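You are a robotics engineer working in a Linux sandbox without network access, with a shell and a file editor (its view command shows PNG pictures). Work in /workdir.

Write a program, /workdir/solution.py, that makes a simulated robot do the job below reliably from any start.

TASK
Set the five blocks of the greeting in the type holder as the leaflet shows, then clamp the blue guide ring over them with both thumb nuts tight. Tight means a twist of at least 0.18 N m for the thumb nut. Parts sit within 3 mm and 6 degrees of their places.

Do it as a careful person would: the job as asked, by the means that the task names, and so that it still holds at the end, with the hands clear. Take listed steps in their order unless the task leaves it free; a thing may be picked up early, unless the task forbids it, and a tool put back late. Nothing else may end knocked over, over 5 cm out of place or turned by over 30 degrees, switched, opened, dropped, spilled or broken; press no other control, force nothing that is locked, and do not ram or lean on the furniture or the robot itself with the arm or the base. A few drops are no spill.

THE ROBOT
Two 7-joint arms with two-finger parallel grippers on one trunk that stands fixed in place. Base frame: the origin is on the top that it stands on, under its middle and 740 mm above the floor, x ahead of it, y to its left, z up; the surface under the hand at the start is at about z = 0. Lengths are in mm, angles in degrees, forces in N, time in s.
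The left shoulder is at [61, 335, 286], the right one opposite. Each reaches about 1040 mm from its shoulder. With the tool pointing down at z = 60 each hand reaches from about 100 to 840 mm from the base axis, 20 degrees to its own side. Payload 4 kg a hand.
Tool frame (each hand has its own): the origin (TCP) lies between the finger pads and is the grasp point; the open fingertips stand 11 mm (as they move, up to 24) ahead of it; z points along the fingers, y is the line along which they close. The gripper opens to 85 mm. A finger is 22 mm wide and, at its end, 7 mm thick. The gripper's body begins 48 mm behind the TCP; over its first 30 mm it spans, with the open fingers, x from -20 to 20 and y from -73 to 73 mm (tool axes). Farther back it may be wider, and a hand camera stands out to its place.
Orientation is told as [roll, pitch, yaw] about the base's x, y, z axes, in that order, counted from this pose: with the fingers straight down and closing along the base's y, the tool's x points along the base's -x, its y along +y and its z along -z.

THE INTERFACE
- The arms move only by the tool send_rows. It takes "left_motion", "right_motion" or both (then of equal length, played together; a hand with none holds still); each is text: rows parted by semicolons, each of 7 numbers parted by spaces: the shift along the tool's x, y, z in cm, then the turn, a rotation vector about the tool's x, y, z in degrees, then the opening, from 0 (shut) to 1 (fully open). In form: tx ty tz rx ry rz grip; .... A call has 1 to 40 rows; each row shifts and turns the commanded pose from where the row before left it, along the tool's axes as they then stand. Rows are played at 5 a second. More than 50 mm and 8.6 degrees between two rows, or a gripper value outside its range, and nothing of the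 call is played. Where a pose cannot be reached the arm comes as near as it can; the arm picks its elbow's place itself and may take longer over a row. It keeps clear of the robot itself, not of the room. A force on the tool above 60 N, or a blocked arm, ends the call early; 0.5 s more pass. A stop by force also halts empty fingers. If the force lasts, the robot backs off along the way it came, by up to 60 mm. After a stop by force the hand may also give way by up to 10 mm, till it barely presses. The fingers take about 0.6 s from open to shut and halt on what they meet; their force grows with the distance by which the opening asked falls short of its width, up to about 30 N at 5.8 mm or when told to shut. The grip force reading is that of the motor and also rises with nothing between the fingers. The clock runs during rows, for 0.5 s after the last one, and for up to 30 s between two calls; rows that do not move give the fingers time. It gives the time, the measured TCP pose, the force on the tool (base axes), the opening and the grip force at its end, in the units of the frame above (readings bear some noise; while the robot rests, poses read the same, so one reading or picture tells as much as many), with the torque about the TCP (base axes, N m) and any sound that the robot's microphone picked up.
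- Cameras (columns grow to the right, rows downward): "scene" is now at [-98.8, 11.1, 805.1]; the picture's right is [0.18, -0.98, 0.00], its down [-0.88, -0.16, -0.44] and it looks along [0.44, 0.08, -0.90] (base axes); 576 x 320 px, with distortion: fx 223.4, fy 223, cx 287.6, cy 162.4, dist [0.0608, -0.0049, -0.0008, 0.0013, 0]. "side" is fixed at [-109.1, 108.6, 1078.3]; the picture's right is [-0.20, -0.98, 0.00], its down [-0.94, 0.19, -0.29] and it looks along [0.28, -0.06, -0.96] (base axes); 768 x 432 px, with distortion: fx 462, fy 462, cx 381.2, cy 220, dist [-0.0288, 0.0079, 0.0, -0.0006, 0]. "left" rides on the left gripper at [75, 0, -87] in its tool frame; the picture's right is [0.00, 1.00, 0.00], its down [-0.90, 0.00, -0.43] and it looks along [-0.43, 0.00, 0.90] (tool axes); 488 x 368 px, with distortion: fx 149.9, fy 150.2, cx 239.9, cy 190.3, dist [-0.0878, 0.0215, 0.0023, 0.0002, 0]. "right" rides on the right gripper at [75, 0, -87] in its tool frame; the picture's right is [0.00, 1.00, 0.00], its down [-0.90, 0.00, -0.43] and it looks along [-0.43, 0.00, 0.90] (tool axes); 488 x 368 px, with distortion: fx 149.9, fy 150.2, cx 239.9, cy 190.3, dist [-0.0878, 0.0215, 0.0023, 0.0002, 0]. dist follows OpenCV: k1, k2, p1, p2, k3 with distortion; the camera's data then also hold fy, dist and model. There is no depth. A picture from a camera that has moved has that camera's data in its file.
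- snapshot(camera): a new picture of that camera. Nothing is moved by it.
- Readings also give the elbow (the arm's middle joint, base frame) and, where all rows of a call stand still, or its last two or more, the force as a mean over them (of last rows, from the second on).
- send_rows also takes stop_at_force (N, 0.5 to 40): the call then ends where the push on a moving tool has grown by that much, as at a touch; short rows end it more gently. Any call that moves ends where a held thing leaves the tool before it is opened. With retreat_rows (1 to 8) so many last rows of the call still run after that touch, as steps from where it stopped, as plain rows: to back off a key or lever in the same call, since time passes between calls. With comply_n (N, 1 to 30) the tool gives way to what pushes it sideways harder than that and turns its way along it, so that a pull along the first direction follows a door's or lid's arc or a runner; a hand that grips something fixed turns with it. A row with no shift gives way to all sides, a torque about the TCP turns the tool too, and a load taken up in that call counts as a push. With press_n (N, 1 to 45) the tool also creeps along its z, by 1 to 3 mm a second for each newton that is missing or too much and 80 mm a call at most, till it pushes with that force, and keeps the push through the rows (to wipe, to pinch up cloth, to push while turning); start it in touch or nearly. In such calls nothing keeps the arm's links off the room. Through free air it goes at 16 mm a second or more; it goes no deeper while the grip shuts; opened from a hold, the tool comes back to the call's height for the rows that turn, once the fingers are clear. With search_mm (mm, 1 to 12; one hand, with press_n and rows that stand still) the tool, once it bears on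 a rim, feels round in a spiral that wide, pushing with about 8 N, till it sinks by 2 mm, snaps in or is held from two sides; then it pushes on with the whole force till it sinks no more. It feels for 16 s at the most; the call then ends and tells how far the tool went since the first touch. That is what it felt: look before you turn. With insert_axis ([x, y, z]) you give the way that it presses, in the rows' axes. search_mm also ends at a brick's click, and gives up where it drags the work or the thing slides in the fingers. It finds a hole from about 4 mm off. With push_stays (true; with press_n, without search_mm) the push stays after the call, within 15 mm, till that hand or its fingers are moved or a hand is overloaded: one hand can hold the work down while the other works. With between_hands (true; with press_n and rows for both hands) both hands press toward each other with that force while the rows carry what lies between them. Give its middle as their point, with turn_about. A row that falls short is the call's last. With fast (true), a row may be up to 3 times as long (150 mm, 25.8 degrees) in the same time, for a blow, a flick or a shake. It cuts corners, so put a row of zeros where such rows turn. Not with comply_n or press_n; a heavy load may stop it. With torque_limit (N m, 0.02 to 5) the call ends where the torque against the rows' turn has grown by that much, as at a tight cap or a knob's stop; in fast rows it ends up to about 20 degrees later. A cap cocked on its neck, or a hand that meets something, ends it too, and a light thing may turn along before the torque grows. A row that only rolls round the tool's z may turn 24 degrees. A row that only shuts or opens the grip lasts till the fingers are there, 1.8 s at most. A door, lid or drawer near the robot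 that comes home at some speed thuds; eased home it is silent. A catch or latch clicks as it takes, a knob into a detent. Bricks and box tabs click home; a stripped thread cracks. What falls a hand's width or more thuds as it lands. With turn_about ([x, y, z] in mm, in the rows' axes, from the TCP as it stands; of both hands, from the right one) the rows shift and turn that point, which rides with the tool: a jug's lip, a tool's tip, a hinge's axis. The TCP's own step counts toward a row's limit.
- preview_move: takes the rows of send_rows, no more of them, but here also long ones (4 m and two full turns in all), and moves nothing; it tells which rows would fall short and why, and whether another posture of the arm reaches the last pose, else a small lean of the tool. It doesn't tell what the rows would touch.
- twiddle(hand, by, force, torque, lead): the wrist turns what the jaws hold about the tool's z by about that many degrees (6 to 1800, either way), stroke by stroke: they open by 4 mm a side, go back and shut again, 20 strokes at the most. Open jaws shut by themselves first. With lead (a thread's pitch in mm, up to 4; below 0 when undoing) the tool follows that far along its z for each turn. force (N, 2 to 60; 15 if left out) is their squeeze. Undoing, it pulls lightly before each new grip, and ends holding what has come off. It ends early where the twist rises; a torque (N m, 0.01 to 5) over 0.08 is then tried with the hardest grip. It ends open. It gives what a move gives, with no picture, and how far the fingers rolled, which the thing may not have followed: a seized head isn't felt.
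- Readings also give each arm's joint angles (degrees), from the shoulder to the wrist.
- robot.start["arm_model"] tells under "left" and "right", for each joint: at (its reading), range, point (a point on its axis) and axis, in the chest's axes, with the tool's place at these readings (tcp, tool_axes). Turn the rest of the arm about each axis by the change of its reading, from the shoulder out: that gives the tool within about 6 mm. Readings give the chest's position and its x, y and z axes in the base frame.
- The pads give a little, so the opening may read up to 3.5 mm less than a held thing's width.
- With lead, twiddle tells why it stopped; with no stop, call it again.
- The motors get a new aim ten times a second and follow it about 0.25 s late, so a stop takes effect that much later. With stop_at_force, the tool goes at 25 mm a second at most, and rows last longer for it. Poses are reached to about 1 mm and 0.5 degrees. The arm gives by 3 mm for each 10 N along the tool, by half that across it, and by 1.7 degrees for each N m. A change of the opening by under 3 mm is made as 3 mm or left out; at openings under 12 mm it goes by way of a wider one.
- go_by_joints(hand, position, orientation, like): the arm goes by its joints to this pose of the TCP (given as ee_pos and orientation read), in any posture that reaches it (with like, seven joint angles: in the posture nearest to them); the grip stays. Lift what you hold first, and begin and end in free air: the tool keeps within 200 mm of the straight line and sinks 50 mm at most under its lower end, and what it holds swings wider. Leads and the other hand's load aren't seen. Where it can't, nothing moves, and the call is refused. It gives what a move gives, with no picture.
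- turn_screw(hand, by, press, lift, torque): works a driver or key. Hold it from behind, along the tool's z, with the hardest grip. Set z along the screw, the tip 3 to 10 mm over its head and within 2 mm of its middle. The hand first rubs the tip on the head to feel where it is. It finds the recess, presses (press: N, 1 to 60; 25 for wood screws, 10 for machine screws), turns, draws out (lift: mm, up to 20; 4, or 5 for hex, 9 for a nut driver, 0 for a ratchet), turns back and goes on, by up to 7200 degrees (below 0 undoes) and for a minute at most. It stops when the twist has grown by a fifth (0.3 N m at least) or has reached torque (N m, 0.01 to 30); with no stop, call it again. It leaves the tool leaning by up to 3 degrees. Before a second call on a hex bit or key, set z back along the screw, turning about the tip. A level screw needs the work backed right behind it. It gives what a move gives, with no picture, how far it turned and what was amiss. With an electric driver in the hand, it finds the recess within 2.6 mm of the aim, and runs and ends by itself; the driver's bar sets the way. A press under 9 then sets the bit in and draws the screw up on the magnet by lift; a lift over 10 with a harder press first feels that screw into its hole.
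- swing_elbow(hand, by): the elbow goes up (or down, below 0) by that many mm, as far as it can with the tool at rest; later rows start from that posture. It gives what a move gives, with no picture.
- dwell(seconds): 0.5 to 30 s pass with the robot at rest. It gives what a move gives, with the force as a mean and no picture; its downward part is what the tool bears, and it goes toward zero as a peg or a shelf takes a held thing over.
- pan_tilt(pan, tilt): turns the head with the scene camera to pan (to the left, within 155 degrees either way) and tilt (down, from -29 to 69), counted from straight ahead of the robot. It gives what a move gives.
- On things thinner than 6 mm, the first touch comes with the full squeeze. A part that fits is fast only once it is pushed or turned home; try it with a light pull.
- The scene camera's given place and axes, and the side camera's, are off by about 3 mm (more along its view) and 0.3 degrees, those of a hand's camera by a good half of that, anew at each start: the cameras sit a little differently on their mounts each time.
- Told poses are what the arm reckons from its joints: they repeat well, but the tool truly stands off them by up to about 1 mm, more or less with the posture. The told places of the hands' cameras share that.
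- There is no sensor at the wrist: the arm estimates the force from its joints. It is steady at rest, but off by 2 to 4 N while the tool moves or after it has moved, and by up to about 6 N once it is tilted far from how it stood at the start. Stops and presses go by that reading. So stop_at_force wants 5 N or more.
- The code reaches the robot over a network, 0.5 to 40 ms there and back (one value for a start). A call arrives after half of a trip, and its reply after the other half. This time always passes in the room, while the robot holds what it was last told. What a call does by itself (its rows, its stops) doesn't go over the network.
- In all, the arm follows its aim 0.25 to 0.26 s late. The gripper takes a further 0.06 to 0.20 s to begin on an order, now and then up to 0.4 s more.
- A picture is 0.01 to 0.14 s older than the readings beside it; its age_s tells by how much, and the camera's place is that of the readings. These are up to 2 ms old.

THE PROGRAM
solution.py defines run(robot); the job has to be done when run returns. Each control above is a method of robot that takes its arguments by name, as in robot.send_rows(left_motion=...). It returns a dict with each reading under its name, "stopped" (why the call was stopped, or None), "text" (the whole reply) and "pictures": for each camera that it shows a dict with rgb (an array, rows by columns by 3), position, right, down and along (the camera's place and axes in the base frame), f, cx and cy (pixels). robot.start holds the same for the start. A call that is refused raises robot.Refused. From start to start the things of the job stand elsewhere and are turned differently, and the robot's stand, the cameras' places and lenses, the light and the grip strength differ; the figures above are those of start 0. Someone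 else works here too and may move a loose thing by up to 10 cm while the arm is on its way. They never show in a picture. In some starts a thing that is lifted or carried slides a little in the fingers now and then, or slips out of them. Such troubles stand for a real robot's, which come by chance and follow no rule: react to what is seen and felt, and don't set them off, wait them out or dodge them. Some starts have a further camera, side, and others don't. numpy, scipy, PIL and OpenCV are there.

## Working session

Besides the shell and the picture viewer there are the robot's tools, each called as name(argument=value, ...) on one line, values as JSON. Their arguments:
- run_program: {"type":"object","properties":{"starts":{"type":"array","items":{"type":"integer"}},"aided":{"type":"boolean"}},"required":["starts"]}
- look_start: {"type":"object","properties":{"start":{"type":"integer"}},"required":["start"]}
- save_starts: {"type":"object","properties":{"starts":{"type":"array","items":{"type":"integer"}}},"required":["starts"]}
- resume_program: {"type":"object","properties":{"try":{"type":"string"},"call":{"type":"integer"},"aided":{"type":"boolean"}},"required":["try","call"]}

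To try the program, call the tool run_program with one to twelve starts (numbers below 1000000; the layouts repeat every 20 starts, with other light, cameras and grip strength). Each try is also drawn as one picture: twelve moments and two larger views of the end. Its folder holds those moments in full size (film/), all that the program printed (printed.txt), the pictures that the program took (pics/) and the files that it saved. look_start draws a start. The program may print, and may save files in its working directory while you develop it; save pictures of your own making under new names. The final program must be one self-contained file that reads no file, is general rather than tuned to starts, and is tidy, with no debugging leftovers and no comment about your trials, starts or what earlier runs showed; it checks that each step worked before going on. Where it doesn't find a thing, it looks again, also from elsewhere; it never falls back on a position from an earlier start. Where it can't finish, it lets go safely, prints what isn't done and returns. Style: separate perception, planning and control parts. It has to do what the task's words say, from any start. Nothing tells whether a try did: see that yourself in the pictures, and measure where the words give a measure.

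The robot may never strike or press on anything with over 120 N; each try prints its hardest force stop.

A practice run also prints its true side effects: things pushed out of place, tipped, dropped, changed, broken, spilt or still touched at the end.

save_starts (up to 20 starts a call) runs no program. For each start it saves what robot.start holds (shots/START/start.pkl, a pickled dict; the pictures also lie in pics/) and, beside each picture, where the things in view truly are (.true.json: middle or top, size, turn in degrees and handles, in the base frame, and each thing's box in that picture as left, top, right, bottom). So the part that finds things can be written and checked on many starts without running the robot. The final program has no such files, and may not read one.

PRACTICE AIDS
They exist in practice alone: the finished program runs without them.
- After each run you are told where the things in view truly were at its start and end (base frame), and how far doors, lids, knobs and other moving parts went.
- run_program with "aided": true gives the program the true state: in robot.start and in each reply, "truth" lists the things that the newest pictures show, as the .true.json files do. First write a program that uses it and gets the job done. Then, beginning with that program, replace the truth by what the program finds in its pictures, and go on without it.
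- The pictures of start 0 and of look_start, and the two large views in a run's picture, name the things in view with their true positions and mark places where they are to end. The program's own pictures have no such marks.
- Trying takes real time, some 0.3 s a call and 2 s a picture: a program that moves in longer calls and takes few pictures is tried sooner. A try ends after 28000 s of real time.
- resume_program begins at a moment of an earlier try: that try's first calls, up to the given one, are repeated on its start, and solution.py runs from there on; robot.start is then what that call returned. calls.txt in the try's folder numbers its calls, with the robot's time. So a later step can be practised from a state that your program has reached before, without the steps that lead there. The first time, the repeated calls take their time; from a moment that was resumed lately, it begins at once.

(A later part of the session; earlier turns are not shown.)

resume_program(try="029_start25", call=370, aided=true)

```text
start 25: the program ran to its end; ended at 841 s after 25 calls; force stops 0; side effects: none; picture: runs/032_start25/film.png
truly, at the start (base frame, mm): type holder middle [443.0, 293.0, 22.0], turned 44.0 degrees; have type block middle [593.0, 215.0, 12.0], turned -72.0 degrees; shortest type block middle [502.0, 183.0, 12.0], turned 175.0 degrees; day type block middle [421.0, 64.0, 12.0], turned 110.0 degrees; heart type block middle [410.0, 403.0, 12.0], turned -74.0 degrees; lovely type block middle [446.0, 454.0, 12.0], turned 55.0 degrees; guide ring middle [308.0, -29.0, 15.0], turned -131.0 degrees; thumb nut middle [212.0, 198.0, 8.0], turned 158.0 degrees; thumb nut middle [304.0, 81.0, 8.0], turned -38.0 degrees; ring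 rest middle [308.0, -29.0, 6.0], turned -131.0 degrees; leaflet middle [609.0, 13.0, 133.0], turned -135.0 degrees
truly, at the end (base frame, mm): type holder middle [444.0, 293.0, 22.0], turned 44.0 degrees; have type block middle [440.0, 309.0, 18.0], turned 44.0 degrees; shortest type block middle [421.0, 290.0, 18.0], turned 44.0 degrees; day type block middle [462.0, 290.0, 18.0], turned 44.0 degrees; heart type block middle [443.0, 271.0, 18.0], turned 44.0 degrees; lovely type block middle [444.0, 292.0, 18.0], turned 44.0 degrees; guide ring middle [444.0, 292.0, 28.0], turned 45.0 degrees; thumb nut middle [212.0, 198.0, 8.0], turned 158.0 degrees; thumb nut middle [487.0, 335.0, 38.0], turned -20.0 degrees; leaflet middle [609.0, 13.0, 133.0], turned -135.0 degrees; ring rest middle [308.0, -29.0, 6.0], turned -130.0 degrees
0), ([487.0, 335.0, 38.0], -20.0)]
[ 400.   -149.25  470.4 ] [ 131.1 -288.9  699.1]
['t: 834.1', 'fingers rolled: 2.0', 'strokes: 5', 'stopped: the arm has no room for the strokes']
PREVIEW 0 0 0 0 0 0 0.46;0 0 0 0 0 0 0.46 ['every row is in reach']
ROWS ['t: 835.4', "left joints allow a turn about the tool's z of: [0.0, -360.0]"]
    tool [485.5 335.2  60.4] 115.5 w 39.1 F [-1.4, -2.7, -0.9] q [  40.   93.  107.  108.  -88.  108. -176.] el [375. 609. 270.] [([444.0, 293.0, 22.0], 44.0), ([487.0, 335.0, 38.0], -20.0)]
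PREVIEW 0 0 -0.4 0 0 0 0.46;0 0 -0.4 0 0 0 0.46;0 0 -0.4 0 0 0 0.46;0 0 -1 0 0 0 0.46 ['left hand would fall short: row 1, 2, 3 (row 1: joint 7 at its end (1 is at the shoulder); short by 4.0 mm and 0.0 degrees; another posture of the arm reaches the last pose)']
ROWS ['t: 836.1', 'left hand out of reach, approached as far as the arm can: row 1 (row 1: joint 7 at its end (1 is at the shoulder); short by 4.0 mm and 0.0 degrees)', "left joints allow a turn about the tool's z of: [0.0, -360.0]"]
    tool [485.5 335.2  60.4] 115.5 w 39.1 F [-1.4, -2.5, -0.7] q [  40.   93.  107.  108.  -88.  108. -176.] el [375. 609. 270.] [([444.0, 293.0, 22.0], 44.0), ([487.0, 335.0, 38.0], -20.0)]
PREVIEW 0 0 0 0 0 -8 0.46;0 0 0 0 0 -8 0.46;0 0 0 0 0 -8 0.46;0 0 0 0 0 -8 0.46 ['every row is in reach']
ROWS ['t: 837.5', "left joints allow a turn about the tool's z of: [30.0, -360.0]"]
    tool [485.6 335.5  60.4] 147.5 w 39.1 F [-2.3, -2.1, 1.6] q [  42.   86.  100.  108.  -84.   98. -146.] el [365. 618. 321.] [([444.0, 293.0, 22.0], 44.0), ([487.0, 335.0, 38.0], -20.0)]
PREVIEW 0 0 -0.4 0 0 0 0.46;0 0 -0.4 0 0 0 0.46 ['every row is in reach']
ROWS ['t: 838.4', "left joints allow a turn about the tool's z of: [30.0, -360.0]"]
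    tool [485.3 334.8  68.6] 147.3 w 39.1 F [-1.7, -1.0, -1.4] q [  42.   85.  100.  107.  -83.   99. -146.] el [365. 617. 327.] [([444.0, 293.0, 22.0], 44.0), ([487.0, 335.0, 38.0], -20.0)]
SWING ['t: 839.9']
    tool [485.3 335.1  68.6] 147.3 w 39.1 F [-1.5, -0.9, 0.5] q [  43.   73.   87.  107.  -75.   83. -150.] el [346. 611. 414.] [([444.0, 293.0, 22.0], 44.0), ([487.0, 335.0, 38.0], -20.0)]
PREVIEW 0 0 -0.4 0 0 0 0.46;0 0 -0.4 0 0 0 0.46 ['every row is in reach']
ROWS ['t: 840.8', "left joints allow a turn about the tool's z of: [30.0, -360.0]"]
    tool [484.9 334.9  76.1] 147.3 w 39.1 F [-2.0, -1.0, -0.7] q [  43.   72.   88.  107.  -74.   83. -150.] el [344. 610. 419.] [([444.0, 293.0, 22.0], 44.0), ([487.0, 335.0, 38.0], -20.0)]
```

```bash
cd /workdir; cut -c1-330 runs/032_start25/printed.txt | head -8
```

```text
start left tool [485.5 335.2  60.4] 115.5 w 25.2 F [-2.1, -2.4, 0.2] q [  40.   93.  107.  108.  -88.  108. -176.] el [375. 609. 270.] [([444.0, 293.0, 22.0], 44.0), ([487.0, 335.0, 38.0], -20.0)]
[ 400.   -149.25  470.4 ] [ 131.1 -288.9  699.1]
['t: 834.1', 'fingers rolled: 2.0', 'strokes: 5', 'stopped: the arm has no room for the strokes']
PREVIEW 0 0 0 0 0 0 0.46;0 0 0 0 0 0 0.46 ['every row is in reach']
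ROWS ['t: 835.4', "left joints allow a turn about the tool's z of: [0.0, -360.0]"]
    tool [485.5 335.2  60.4] 115.5 w 39.1 F [-1.4, -2.7, -0.9] q [  40.   93.  107.  108.  -88.  108. -176.] el [375. 609. 270.] [([444.0, 293.0, 22.0], 44.0), ([487.0, 335.0, 38.0], -20.0)]
PREVIEW 0 0 -0.4 0 0 0 0.46;0 0 -0.4 0 0 0 0.46;0 0 -0.4 0 0 0 0.46;0 0 -1 0 0 0 0.46 ['left hand would fall short: row 1, 2, 3 (row 1: joint 7 at its end (1 is at the shoulder); short by 4.0 mm and 0.0 degrees; another posture of the arm reaches the last pose)']
ROWS ['t: 836.1', 'left hand out of reach, approached as far as the arm can: row 1 (row 1: joint 7 at its end (1 is at the shoulder); short by 4.0 mm and 0.0 degrees)', "left joints allow a turn about the tool's z of: [0.0, -360.0]"]
```

```bash
cd /workdir; wc -l src/*; cat src/m_arm.py
```

```text
   215 src/a_base.py
   345 src/b_view.py
   300 src/c_block.py
   151 src/d_scene.py
   196 src/d_stray.py
   390 src/e_world.py
   237 src/f_plan.py
   317 src/g_grasp.py
   205 src/m_arm.py
   190 src/n_cell.py
   330 src/o_skills.py
   208 src/z_job.py
  3084 total
# ======================================================================================
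# Control: one arm
# ======================================================================================

TOUCH_FORCE = 5.0
FULL_TWIST, TEST_TWIST, TIGHT_TWIST = 0.3, 0.25, 0.21       # N m
MAX_ROWS = 40
JOINT_SIGNS = {"right": np.ones(7), "left": np.array([-1.0, 1.0, -1.0, 1.0, -1.0, 1.0, -1.0])}


class Setback(Exception):
    """A step has not worked; it can be begun again."""


class GiveUp(Exception):
    """The job cannot be finished."""


@dataclass
class Load:
    kind: str
    grasp: Grasp
    hold: Pose              # the thing in the tool's frame
    astray: bool


class Arm:
    """Moves one hand, and keeps track of the pose that it is told (aim) and the one that it has (pose).
    The camera's told place has the TCP a little off its reading (bias); sideways, the camera's is what counts."""

    def __init__(self, robot, side):
        self.robot, self.side = robot, side
        self.bias = np.zeros(3)
        self.read(robot.start)
        camera = View(robot.start["pictures"][side]).told
        self.bias = camera.p - self.pose(CAMERA_AT)
        self.camera_to_tool = camera.inverse() @ self.pose.shifted(self.bias)
        self.read(robot.start)
        self.aim = self.pose
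        self.asked_opening = FULL_OPENING
        self.mount = None
        self.load = None
        self.parked = False

    def read(self, reply):
        def reading(name):
            return np.array(reply[f"{self.side}_{name}"], float)

        turned = Rotation.from_euler("xyz", reading("orientation"), degrees=True).as_matrix()
        self.pose = Pose(reading("ee_pos") + self.bias * SIDEWAYS, turned @ TOOL_DOWN)
        self.opening = float(reading("grip_width"))
        self.elbow, self.joints = reading("elbow"), reading("joint angles") * JOINT_SIGNS[self.side]
        self.stopped = reply["stopped"] or ""
        self.reply = reply  #dbg

    @property
    def wrist(self):
        """The wrist's turn, counted on from the real angle of the last joint."""
        turned = self.joints[6] + self.joints[4] * np.cos(np.radians(self.joints[5]))
        return turned + wrap(polar(self.side, self.aim)[3] - turned)

    @property
    def is_turned_over(self):
        """Whether the shoulder is in a posture from which the elbow cannot come straight up."""
        return self.joints[1] < 0 or abs(self.joints[2]) > 110

    @property
    def load_points(self):
        return self.load.hold(outline_points(self.load.kind)) if self.load else None

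    def solids(self):
        return arm_solids(self.side, self.pose, self.elbow)

    def snapshot(self):
        view = View(self.robot.snapshot(camera=self.side)["pictures"][self.side], opening=self.opening)
        view.tool = (view.told @ self.camera_to_tool).shifted(-UP * self.bias[2])
        self.bias = self.bias + 0.2 * np.clip(view.tool.p - self.pose.p, -0.5, 0.5)
        note("bias", self.bias, view.tool.p - self.pose.p)  #dbg
        return view if self.mount is None else view.remount(self.mount)

    def motion(self, poses):
        steps = (a.inverse() @ b for a, b in zip([self.aim, *poses], poses))
        rows = (" ".join(f"{v:.4f}" for v in (*step.p / 10, *turn_vector(step.R), self.asked_opening / FULL_OPENING)) for step in steps)
        return {self.side + "_motion": ";".join(rows)}

    def can_follow(self, poses):
        stride = -(-len(poses) // MAX_ROWS)
        try:
            text = self.robot.preview_move(**self.motion(poses[::-stride][::-1]))["text"]
        except self.robot.Refused:
            return False
        if "fall short" in text: note("preview", text[:300])  #dbg
        return "fall short" not in text

    def follow(self, poses, **options):
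        """Go through the poses, one row each. Tells whether the last was reached without a touch."""
        self.parked = False
        for first in range(0, len(poses), MAX_ROWS):
            part, begin = poses[first:first + MAX_ROWS], self.aim
            self.read(self.robot.send_rows(**self.motion(part), **options))
            self.aim = part[-1]
            if self.stopped:
                self.take_stop(begin)
                return False
            miss = self.aim.step_to(self.pose)
            if np.linalg.norm(miss[:3]) > 12 or np.linalg.norm(miss[3:]) > 5:
                self.aim = self.pose
                raise Setback("the arm fell short")
        return True

    def take_stop(self, begin):
        """Find the aim after a stop. Anything but a touch that was asked for is a setback."""
        way = self.aim.p - begin.p
        if "row's line" in self.stopped and np.linalg.norm(way) > 0.01:
            self.aim = self.aim.shifted(way * (way @ (self.pose.p - self.aim.p)) / (way @ way))
            return
        self.aim = self.pose
        raise Setback(self.stopped)

    def steps(self, start, goal, step, angle=6.0):
        way = start.step_to(goal)
        count = max(1, int(np.ceil(max(np.linalg.norm(way[:3]) / step, np.linalg.norm(way[3:]) / angle))))
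        return [start.nudged(way * (i + 1) / count) for i in range(count)]

    def through(self, *goals, step=12.0, angle=6.0):
        """Straight from goal to goal."""
        poses = [pose for a, b in zip([self.aim, *goals], goals) for pose in self.steps(a, b, step, angle)]
        self.follow(poses + poses[-1:])

    def lower(self, by, slow=8.0, force=TOUCH_FORCE, step=1.5, way=UP):
        """Straight down, the last part slowly, till something is felt. Tells whether it was.
        The force reading is coarse, so only a stop that comes again at the same height counts."""
        goal, last = self.aim.shifted(-way * by), np.inf
        while self.aim.p[2] > goal.p[2] + 0.3:
            brake = goal.shifted(way * min(slow, self.aim.p[2] - goal.p[2]))
            poses = self.steps(self.aim, brake, 5.0) + self.steps(brake, goal, step)
            if self.follow(poses, stop_at_force=force):
                return False
            if last - self.pose.p[2] < 0.8:
                return True
            last = self.pose.p[2]
        return True

    def settle(self, goal, tolerance=0.4, tries=3):
        """Come down onto a pose from just above it, and again till the reading agrees with it."""
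        self.through(goal.shifted(UP * 4), goal)
        for _ in range(tries - 1):
            miss = self.pose.step_to(goal)
            if np.hypot(*miss[:2]) < tolerance and abs(miss[5]) < 0.7 * tolerance:
                break
            aim = self.aim.nudged(0.7 * miss)
            self.through(aim.shifted(UP * 4), aim)
        note("settle", self.pose.step_to(goal).round(2))  #dbg

    def grip(self, opening):
        self.asked_opening = float(np.clip(opening, 0, FULL_OPENING))
        self.follow([self.aim] * 2)

    def travel(self, goal, obstacles):
        """Go to a pose on a way that is clear of the obstacles. Tells whether there was one."""
        for _ in range(2):
            self.trust_reading()
            ways = routes(self.side, self.aim, self.wrist, goal, self.opening, obstacles, self.load_points)
            poses = next(filter(self.can_follow, itertools.islice(ways, 5)), None)
            if poses is None:
                note("no way to", ps(goal))  #dbg
                return False
            self.follow(poses + poses[-1:])
            if np.linalg.norm(self.pose.p - goal.p) < 2.5:
                break
        self.raise_elbow()
        return True

    def trust_reading(self):
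        """In free air the hand is where it is told to be; what stops have left uncertain ends here."""
        miss = self.aim.step_to(self.pose)
        if np.linalg.norm(miss[:3]) > 1.6 or np.linalg.norm(miss[3:]) > 0.8:
            self.aim = self.pose

    def twiddle(self, by, torque=FULL_TWIST):
        """Turn what is between the fingers along its thread. Gives the twist that stopped that, or zero."""
        self.read(self.robot.twiddle(hand=self.side, by=by, lead=THREAD_PITCH * float(np.sign(by)), torque=torque))
        self.aim, self.asked_opening = self.pose, self.opening
        note("twiddle", self.pose.p, self.opening, self.reply["t"], [line for line in self.reply["text"].split("\n") if "rolled" in line or "strokes" in line])  #dbg
        slipped = re.search(r"about ([\d.]+) N m", self.stopped)
        return torque if "torque asked for" in self.stopped else float(slipped[1]) if slipped else 0.0

    def straighten(self):
        """High above the table: go by the joints into the posture with the elbow up."""
        arm = Posture(self.side, [self.aim])
        joints = np.r_[bearing(arm.outward[0]), arm.slant, 0.0, self.joints[3], np.ravel(arm.wrist_angles)] * JOINT_SIGNS[self.side]
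        orientation = Rotation.from_matrix(self.aim.R @ TOOL_DOWN).as_euler("xyz", degrees=True)
        position = self.aim.p - self.bias * SIDEWAYS
        self.read(self.robot.go_by_joints(hand=self.side, position=position.tolist(), orientation=orientation.tolist(), like=joints.tolist()))
        note("straightened", joints.round(), self.joints)  #dbg
        self.trust_reading()

    def raise_elbow(self):
        upright = Posture(self.side, [self.pose]).elbows[0]
        if np.linalg.norm(upright - self.elbow) > 110 and upright[2] - self.elbow[2] > 12:
            self.read(self.robot.swing_elbow(hand=self.side, by=float(min(upright[2] - self.elbow[2], 400.0))))
            note("elbow", upright.round(), self.elbow, self.joints)  #dbg
            self.trust_reading()
```

```bash
cd /workdir; cat src/o_skills.py
```

```text
# ======================================================================================
# Control: taking things and setting them down
# ======================================================================================

RING_IN_HAND = np.array([3.0, 3.0, 3.0, 3.0, 3.0, 3.0])


def lift_clear(arm):
    rise = hover(arm, arm.aim, arm.opening).p - arm.aim.p
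    if rise[2] > 0.5:
        slow = arm.aim.shifted(rise * min(10.0 / rise[2], 1.0))
        arm.follow(arm.steps(arm.aim, slow, 4.0) + arm.steps(slow, arm.aim.shifted(rise), 12.0))


def measure_load(arm, view, limit):
    """Where a picture shows the held thing in the hand; None unless that is within a limit of where it should be."""
    kind, expected = arm.load.kind, view.tool @ arm.load.hold
    if kind == "ring":
        pose = fit_ring([view.blinded(0)], expected, RING_IN_HAND)
    else:
        likeness, shift = find_mark(view, kind, expected, 8.0)
        note("likeness", round(likeness, 2))  #dbg
        pose = expected @ Pose(shift) if likeness > 0.5 else None
    note("in hand", kind, pose and arm.load.hold.step_to(view.tool.inverse() @ pose).round(2))  #dbg
    return view.tool.inverse() @ pose if pose and slide(expected, pose) < limit else None


def check_hold(arm, view, ring_limit=2.2):
    """Gives the load's pose in the hand. A picture tells all of that for the ring, but little for a
    block or a nut: when they have slid, they have to be set down and taken anew."""
    hold = measure_load(arm, view, ring_limit if arm.load.kind == "ring" else 1.2)
    if hold is None:
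        raise Setback(f"the {arm.load.kind} has slid in the fingers")
    return hold


def check_grip(arm):
    if arm.opening < arm.load.grasp.width - 3.0:
        raise Setback(f"the {arm.load.kind} has left the fingers")


def take(arm, thing, grasp):
    """From above a thing, go down and grip it."""
    tool = thing.pose @ grasp.tool
    way = way_out(tool)
    arm.through(hover(arm, tool, grasp.opening))
    if arm.lower(arm.aim.p[2] - tool.p[2], 12.0 * thing.astray, way=way) and arm.pose.p[2] > tool.p[2] + 1.5:
        raise Setback(f"the fingers met something over the {thing.kind}")
    if abs(arm.pose.p[2] - tool.p[2]) > 0.6:
        arm.through(arm.aim.shifted(way * 4), arm.aim.shifted(way * 0.7 * (tool.p[2] - arm.pose.p[2])))
    arm.grip(0.0)
    note("grip", thing.kind, arm.opening, tool.step_to(arm.pose).round(1))  #dbg
    if not -2.5 < arm.opening - grasp.width < 1.2:
        arm.grip(grasp.opening)
        raise Setback(f"the grip on the {thing.kind} is not as wide as it should be")
    hold = grasp.tool.inverse()
    hold.p[::2] = arm.pose.inverse()(thing.pose.p)[::2]
    arm.load = Load(thing.kind, grasp, hold, thing.astray)


def release(arm):
    """Open the fingers and go up. Gives the pose in which the thing was let go."""
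    pose = arm.pose @ arm.load.hold
    arm.grip(arm.load.grasp.release)
    arm.load = None
    lift_clear(arm)
    return pose


def set_down(cell, arm, planned=()):
    """Put the held thing on the table, in the first pose, planned or near by, that can be reached and is seen to be free."""
    load, world = arm.load, cell.world
    near = planned[0].p if planned else arm.pose.p
    for target in itertools.islice(itertools.chain(planned, drop_off(arm.side, load.kind, load.grasp, near, world)), 24):
        tool = target @ load.hold.inverse()

        def has_room():
            return is_free(world, load.kind, target, solids(world), 4.0) and can_set_down(arm.side, target, load.grasp, solids(world))

        if has_room() and cell.travel(arm, [hover(arm, tool, arm.opening)]) and cell.look(arm) and has_room():
            arm.lower(arm.aim.p[2] - tool.p[2] + 3.0, 14.0)
            note("set down", load.kind, (arm.pose.p[2] - tool.p[2]).round(1))  #dbg
            pose = release(arm)
            world.things.append(Thing(load.kind, pose if load.astray else level_at(pose, target.p[2]), astray=load.astray))
            return
    raise Setback(f"no place to set the {load.kind} down")


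def slide_holder(cell, arm, move):
    take(arm, move.thing, move.grasp)
    arm.through(move.target @ move.grasp.tool, step=4.0, angle=1.5)
    lag = arm.aim.step_to(arm.pose)
    arm.through(arm.aim.nudged(lag * [1, 1, 0, 0, 0, 1]))
    cell.world.move_holder(level_at(release(arm), 0.0), None)


# ======================================================================================
# Control: putting things into their seats
# ======================================================================================

NUT_OPENING = 2 * NUT_RADIUS + 13
PUSH = 1.3                  # how far the hand is sent past a wall, to bring a block against it
PECKS = [radius * heading(angle) for radius, angles in ((0.0, [0]), (0.6, (0, 180, 90, 270)), (1.2, range(45, 405, 45)), (1.8, range(0, 360, 40)))
         for angle in angles]


def bring_to_holder(cell, arm, seat):
    """Carry the load over its seat, and measure it and the holder in one picture. The seat is in the holder's frame."""
    world, load = cell.world, arm.load
    for _ in range(4):
        before = world.holder.pose
        tool = before @ seat @ load.hold.inverse()
        ahead = tool.R[:, 0] * [-1, -1, 0]
        if not cell.travel(arm, (hover(arm, tool, arm.opening).shifted(ahead * by) for by in (35.0, 15.0, 0.0))):
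            raise Setback("no way to the holder")
        view = cell.look(arm)
        check_grip(arm)
        hold, load.hold = load.hold, check_hold(arm, view, 15.0)
        if slide(hold, load.hold) > 2.2:
            load.grasp = replace(load.grasp, tool=load.hold.inverse())
            continue
        if world.holder.view is not view:
            cell.inspect(world.holder.pose.p, arm.side)
        if world.holder.view is None:
            break
        if apart(before.p, world.holder.pose.p) < 8 and abs(wrap(before.yaw - world.holder.pose.yaw)) < 5:
            if can_seat(arm.side, load.kind, world.holder.pose @ seat, load.grasp, round_holder(world)):
                return
            break
    raise Setback("the holder is not where it can be filled")


def line_up(arm, tool, tolerance):
    """Bring the hand exactly to a pose just above the holder, and see that its load has stayed put."""
    arm.settle(tool, tolerance)
    view = arm.snapshot()
    log_view(view)  #dbg
    check_hold(arm, view)


class Slot:
    """Tool poses that put the held block at a shift from its slot, with its foot at a height."""

    def __init__(self, arm, holder):
        self.arm, self.hold = arm, arm.load.hold
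        self.origin = holder @ Pose((*SLOTS[arm.load.kind], BLOCK_HEIGHT / 2))

    def block(self, x, y, height):
        return self.origin @ Pose((x, y, height))

    def __call__(self, x, y, height):
        return self.block(x, y, height) @ self.hold.inverse()

    @property
    def place(self):
        """The held block's shift, and the height of its foot."""
        return self.origin.inverse()((self.arm.pose @ self.hold).p)

    def shift(self, x, y, z=0.0):
        return self.arm.aim.shifted(self.origin.R @ [x, y, z])

    def lower_to(self, height, slow=8.0, step=1.5):
        self.arm.lower(self.place[2] - height, slow, step=step)
        note("height", self.place.round(1))  #dbg
        return self.place[2]


def seat_outer_block(arm, slot, alone):
    """A block of the top or bottom row goes in with room to spare, and is then pushed into its corner.
    The second of a row comes ever nearer to its neighbour, till it gets past the pocket's rim."""
    out_x, out_y = np.sign(SLOTS[arm.load.kind])
    x, y = out_x * (-2.0 if alone else 1.5), -2.0 * out_y
    arm.through(slot(x, y, SAFE_HEIGHT))
    line_up(arm, slot(x, y, POCKET_FLOOR + BLOCK_HEIGHT + 3), 0.8)
    if not alone:
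        if slot.lower_to(PLATE_TOP + 5, 0.0) > PLATE_TOP + 8:
            raise Setback("a block caught on its neighbour")
        for nearer in (0.2, -0.35, -0.9, -1.45):
            arm.settle(slot(out_x * nearer, y, PLATE_TOP + 2.5), 0.3)
            if slot.lower_to(PLATE_TOP - 4, step=0.7) < PLATE_TOP - 2.5:
                break
        else:
            raise Setback("a block finds no room beside its neighbour")
    if slot.lower_to(POCKET_FLOOR - 2.5, 6.0) > POCKET_FLOOR + 3.5:
        raise Setback("a block caught on the pocket's rim")
    push = POCKET_PLAY + PUSH
    arm.through(slot.shift(0, 0, 1.0), slot.shift((out_x * push - x) * alone, out_y * push - y, 1.0), step=1.0)
    note("pushed", slot.place.round(1), arm.reply[arm.side + "_wrist_force"])  #dbg
    release(arm)


def seat_last_block(cell, arm, slot):
    """The middle row fills the gap: it is worked in edge first, and let go when it is in the pocket."""
    tops, spare = POCKET_FLOOR + BLOCK_HEIGHT, 3.0
    sign = wedge_sides(arm.side, slot.block(0, 0, POCKET_FLOOR), arm.load.grasp, round_holder(cell.world))[0]

    def tilted(y, height, share=1.0):
        return wedged(slot.block(0, sign * y, height), sign, share) @ slot.hold.inverse()

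    arm.through(slot(0, 0, SAFE_HEIGHT), tilted(POCKET_PLAY - spare, tops + 12), angle=4.0)
    line_up(arm, tilted(POCKET_PLAY - spare, tops + 3), 0.6)
    start = arm.pose.p[2]
    felt = arm.lower(8.5)
    depth = start - arm.pose.p[2] - 3
    note("wedge", felt, round(depth, 1))  #dbg
    if depth < 0.5:
        raise Setback("the last block finds no gap")
    offset = tilted(POCKET_PLAY - spare, tops - depth).step_to(arm.aim)
    height = tops - depth + (0.8 if felt else 3.0)
    arm.through(*(tilted(y, height).nudged(offset) for y in (POCKET_PLAY - spare, POCKET_PLAY + 1.0)), step=1.0)
    arm.follow([tilted(POCKET_PLAY + 1.0, height, share).nudged(offset) for share in np.linspace(0.9, 0, 10)])
    note("upright", slot.place.round(1), arm.reply[arm.side + "_wrist_force"])  #dbg
    if slot.lower_to(tops - 7) > tops - 5:
        raise Setback("the last block caught on its neighbours")
    above = slot.shift(0, -sign * (POCKET_PLAY + 1.0), PLATE_TOP + 1.5 - slot.place[2])
    for x in (0.0, 0.6, -0.6, 1.2, -1.2, 0.3, -0.3, 1.8, -1.8):
        start = above.shifted(slot.origin.R[:, 0] * x)
        arm.through(start.shifted(UP * 4), start, step=3.0)
        if slot.lower_to(PLATE_TOP - 2.2) < PLATE_TOP - 1.3:
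            release(arm)
            return
    raise Setback("the last block caught on the pocket's rim")


def feel_top(arm, point):
    """Press with shut fingers on a face that should be at this point. Gives how much higher it is."""
    yaw = arm.aim.yaw_and_lean()[0]
    arm.grip(0.0)
    start = max(point[2] + 13, SAFE_HEIGHT - 12)
    arm.through(Pose.tool((*point[:2], start + finger_reach(0.0)), yaw))
    arm.lower(start - point[2] + 2.5, 15.0, 8.0)
    excess = arm.pose.p[2] - finger_reach(0.0) - point[2]
    note("pressed", round(excess, 1))  #dbg
    lift_clear(arm)
    return excess


def ring_height(arm):
    """How high a picture shows the held ring's underside at the higher of its two holes."""
    check_grip(arm)
    view = arm.snapshot()
    log_view(view)  #dbg
    holes = (view.tool @ check_hold(arm, view, 8.0))([(x, 0, -RING_THICK) for x in (STUD_X, -STUD_X)])
    note("holes", holes[:, 2].round(1), arm.reply[arm.side + "_wrist_force"])  #dbg
    return holes[:, 2].max()


def dip_ring(arm, target):
    """Bring the ring's holes a little way onto the studs. Tells whether both went on.
    A ring that misses turns in the fingers before the touch is felt, so a picture has to tell."""
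    tool = target @ arm.load.hold.inverse()
    arm.through(hover(arm, tool, arm.opening))
    line_up(arm, tool.shifted(UP * (STUD_TOP - COLLAR_TOP + 2.5)), 0.35)
    arm.lower(6.5)
    return ring_height(arm) < STUD_TOP - 2.0


def seat_ring(arm, target):
    gripped = arm.load.hold
    for shift in PECKS[:13]:
        if dip_ring(arm, target @ Pose(shift)):
            arm.lower(STUD_TOP - COLLAR_TOP - 2.0, 20.0)
            if ring_height(arm) < COLLAR_TOP + 2.5:
                release(arm)
                return
        lift_clear(arm)
        arm.load.hold = check_hold(arm, arm.snapshot(), 8.0)
        if slide(gripped, arm.load.hold) > 8.0:
            break
    raise Setback("the ring does not go onto the studs")


def start_nut(arm, tool):
    """Come down over a stud at one small shift after another, till the nut goes on."""
    above = STUD_TOP - COLLAR_TOP - RING_THICK + 2.5
    arm.through(hover(arm, tool, arm.opening))
    line_up(arm, tool.shifted(UP * above), 0.35)
    centre = arm.aim
    for count, shift in enumerate(PECKS):
        if count:
            start = centre.shifted(shift)
            arm.through(arm.aim.shifted(UP * (centre.p[2] + 3 - arm.aim.p[2])), start.shifted(UP * 3), start, step=4.0)
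        arm.lower(above, above)
        note("peck", shift[:2].round(1), tool.step_to(arm.pose).round(1))  #dbg
        if centre.p[2] - arm.pose.p[2] > 7.0:
            return
    raise Setback("the nut does not go onto its stud")


def turn_tight(arm, height):
    """Turn the nut in the fingers down till the twist has twice shown that it is tight. Tells whether it has.
    From the second go on, the hand is kept near a height at which it has a full hold of the seated nut."""
    tight = [arm.twiddle(1800) >= TIGHT_TWIST]
    while sum(tight) < 2 and len(tight) < 8:
        if abs(arm.pose.p[2] - height) > 3.0:
            arm.through(arm.aim.shifted(UP * (height - arm.aim.p[2])), step=2.0)
        torque = TEST_TWIST if any(tight) or len(tight) > 3 else FULL_TWIST
        tight.append(arm.twiddle(120 if tight[-1] else 1800, torque) >= TIGHT_TWIST)
    arm.grip(NUT_OPENING)
    lift_clear(arm)
    return any(tight)


def unscrew(arm, tool):
    """Take the nut that lies at this tool pose off its stud. Tells whether it is in the fingers."""
    arm.grip(NUT_OPENING)
    arm.through(hover(arm, tool, NUT_OPENING), tool, step=5.0)
    for _ in range(6):
        arm.twiddle(-1800)
        if arm.opening < 2 * NUT_RADIUS + 1.2:
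            arm.asked_opening = 0.0
            return True
    return False


def screw_on(arm, target):
    """Put the nut on its stud and turn it tight. It has to be felt right down on the ring, or it comes off again."""
    load, tool = arm.load, target @ arm.load.hold.inverse()
    start_nut(arm, tool)
    arm.load = None
    tight = turn_tight(arm, tool.p[2] + 2.0)
    excess = feel_top(arm, target(UP * NUT_HEIGHT / 2))
    if tight and abs(excess) < 2.5:
        return
    if not unscrew(arm, tool.shifted(UP * max(excess, 0.0))):
        raise GiveUp("a nut neither comes tight nor off again")
    arm.load = load
    raise Setback("the nut does not come tight")
```

```bash
cd /workdir; cat src/z_job.py; cat build.sh
```

```text
# ======================================================================================
# The job
# ======================================================================================

PATIENCE = 24               # steps in a row that may go by without one more part in its seat


class Job:
    """Takes one step after another, each chosen by what is known at the time."""

    def __init__(self, robot):
        self.cell = Cell(robot)
        self.troubles = (Setback, robot.Refused)
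        self.main = None            # the side of the arm that fills the holder
        self.checked = True         # whether the holder has been looked into since a hand was last busy with a part

    @property
    def world(self):
        return self.cell.world

    @property
    def to_do(self):
        return self.world.to_do if self.world else PARTS

    def run(self):
        try:
            self.work()
            outcome = "Done: the greeting is set, and the ring is clamped with both nuts tight."
        except GiveUp as reason:
            outcome = f"Not done: {', '.join(self.to_do)} ({reason})."
        finally:
            self.wind_up()
        print(outcome)

    def work(self):
        fewest, idle = len(PARTS), 0
        while idle < PATIENCE:
            checkpoint(self)  #dbg
            try:
                self.recover()
                if self.checked and not self.to_do:
                    return
                self.step()
            except self.troubles as trouble:
                print("Trying again:", trouble)
            idle += 1
            if len(self.to_do) < fewest:
                fewest, idle, self.world.shunned = len(self.to_do), 0, []
        raise GiveUp("too many setbacks")

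    def step(self):
        if self.main is None:
            return self.prepare()
        self.cell.search()
        self.world.free_covered_seats()
        if self.world.strays:
            return self.clear(max(self.world.strays, key=urgency))
        if not self.checked:
            return self.check_holder()
        if not is_workable(self.main, self.world.holder.pose, self.world):
            return self.shift_holder()
        if self.cell.arms[self.main].mount is None:
            return self.cell.calibrate(self.cell.use(self.main))
        return self.deliver(self.to_do[0])

    def prepare(self):
        """Find all the things, and choose the arm that fills the holder and the way round that the greeting stands."""
        if self.world is None:
            self.cell.find_room()
        self.cell.overview()
        self.cell.search()
        holder = self.world.holder
        options = [(side, holder.pose @ Pose.level((0, 0, 0), yaw)) for side in ARM_AXIS for yaw in (0, 180)]
        self.main, holder.pose = min(options, key=lambda option: burden(*option, self.world))
        report(self.world)  #dbg

    def check_holder(self):
        """See that all that has been put into the holder sits right. Under a tight nut nothing can move."""
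        if len(self.to_do) < len(PARTS) and not self.world.is_clamped:
            views = list(itertools.islice(self.cell.views_round(self.world.holder.pose.p, self.main), 2))
            if self.world.holder.view not in views:
                raise Setback("the holder could not be looked into")
            self.world.check_placed(views)
        self.checked = not self.world.fallen

    def shift_holder(self):
        move = holder_slide(self.main, self.main, self.world) or holder_slide(other(self.main), self.main, self.world)
        if move is None:
            raise GiveUp("the holder stands where no hand can fill it")
        arm = self.cell.use(move.side)
        if self.approach(arm, move):
            self.checked = False
            slide_holder(self.cell, arm, move)

    def clear(self, stray):
        move = clearing_move(self.main, stray, self.world)
        if move is None:
            stray.doubt()
            self.world.shunned = []
            raise Setback(f"no hand can take the {stray.kind} as it lies")
        self.carry_out(move)

    def deliver(self, kind):
        moves = list(filter(None, (next_move(self.main, thing, self.world) for thing in self.world.all(kind))))
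        if moves:
            self.carry_out(max(moves, key=lambda move: move.final))
        else:
            self.world.one(kind).astray = True

    def approach(self, arm, move):
        """Bring the open hand over a thing and look. Gives the thing if it still lies as planned."""
        thing, grasp, planned = move.thing, move.grasp, move.thing.pose
        arm.grip(grasp.opening)
        if not self.cell.travel(arm, [hover(arm, planned @ grasp.tool, grasp.opening)]):
            self.world.shunned.append(planned @ grasp.tool)
            raise Setback(f"no way to the {thing.kind}")
        if thing.astray:
            return thing
        view = self.cell.look(arm)
        if thing in self.world.things and thing.view is not view:
            view = self.cell.inspect(planned.p, arm.side)
        for found in self.world.all(thing.kind):
            turned = 0.0 if thing.kind == "nut" else wrap(found.pose.yaw - planned.yaw)
            if view and found.view is view and apart(found.pose.p, planned.p) < 8 and abs(turned) < 8:
                ignored = [found] + [t for t in self.world.things if t.placed and thing.kind == "holder"]
                return found if can_lower(arm.side, found.pose @ grasp.tool, grasp.opening, solids(self.world, ignored, 1.5)) else None
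        if thing.view is not view:
            thing.view = None
        return None

    def carry_out(self, move):
        note("move", move.thing.kind, move.side, move.final, move.thing.astray, move.grasp.turns_left, "from", ps(move.thing.pose), "to", ps(move.target), "tool", ps(move.thing.pose @ move.grasp.tool), move.grasp.width)  #dbg
        seat = self.world.holder.pose.inverse() @ move.target
        arm = self.cell.use(move.side)
        thing = self.approach(arm, move)
        if thing is None:
            return
        self.pick_up(arm, thing, move)
        if not move.final:
            return set_down(self.cell, arm, [move.target])
        bring_to_holder(self.cell, arm, seat)
        self.seat(arm, thing.kind, self.world.holder.pose @ seat)

    def pick_up(self, arm, thing, move):
        if move.final or thing.astray:
            self.checked = False
        try:
            take(arm, thing, move.grasp)
        except Setback:
            self.world.shunned.append(thing.pose @ move.grasp.tool)
            thing.doubt()
            raise
        self.world.forget([thing])
        for stray in self.world.things:
            if stray.astray:
                stray.doubt()
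        if move.final:
            arm.load.hold = measure_load(arm, arm.snapshot(), 3.0) or arm.load.hold
        lift_clear(arm)
        check_grip(arm)

    def seat(self, arm, kind, target):
        """Put the held part into its seat. The last block is pressed home."""
        thing = Thing(kind, target, placed=True)
        if kind == "nut":
            screw_on(arm, target)
        elif kind == "ring":
            seat_ring(arm, target)
        elif kind == "lovely":
            seat_last_block(self.cell, arm, Slot(arm, self.world.holder.pose))
        else:
            alone = not any(self.world.one(name, placed=True) for name, (_, y) in SLOTS.items() if y == SLOTS[kind][1])
            seat_outer_block(arm, Slot(arm, self.world.holder.pose), alone)
        self.world.things.append(thing)
        if kind == "lovely" and feel_top(arm, target(UP * BLOCK_HEIGHT / 2)) > 2.5:
            thing.doubt()

    def recover(self):
        """Bring the hands up clear and empty. What has slipped out of one is looked for where it fell."""
        for arm in self.cell.arms.values():
            if arm.load and arm.load.kind == "holder":
                self.world.move_holder(level_at(release(arm), 0.0), None)
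            if arm.load:
                arm.grip(0.0)
                if arm.opening < 4.0:
                    self.world.things.append(Thing(arm.load.kind, level_at(arm.pose @ arm.load.hold, 8.0), astray=True))
                    arm.load, self.checked = None, False
            lift_clear(arm)
            if arm.load:
                set_down(self.cell, arm)

    def wind_up(self):
        """End with the hands empty and out of the way. With no better place, a load is let go on what is under it."""
        for in_place in (False, False, True) if self.world else ():
            try:
                for arm in self.cell.arms.values():
                    if arm.load and in_place:
                        arm.lower(lowest_point(arm.aim, arm.opening, arm.load_points) + 3.0, 50.0)
                        release(arm)
                self.recover()
                self.cell.park_both()
                return
            except self.troubles as trouble:
                print("While clearing up:", trouble)


def run(robot):
    Job(robot).run()
#!/bin/bash
# usage: build.sh            the final file
#        build.sh dev [exp]  with logging, and an experiment's run() at the end
if [ "$1" = dev ]; then shift; cat src/[a-z]_*.py dev/dbg.py "$@" > solution.py; else cat src/[a-z]_*.py | grep -v '#dbg$' > solution.py; fi
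cat src/[a-z]_*.py dev/dbg.py > dev/sol.py
python3 -m py_compile solution.py
```

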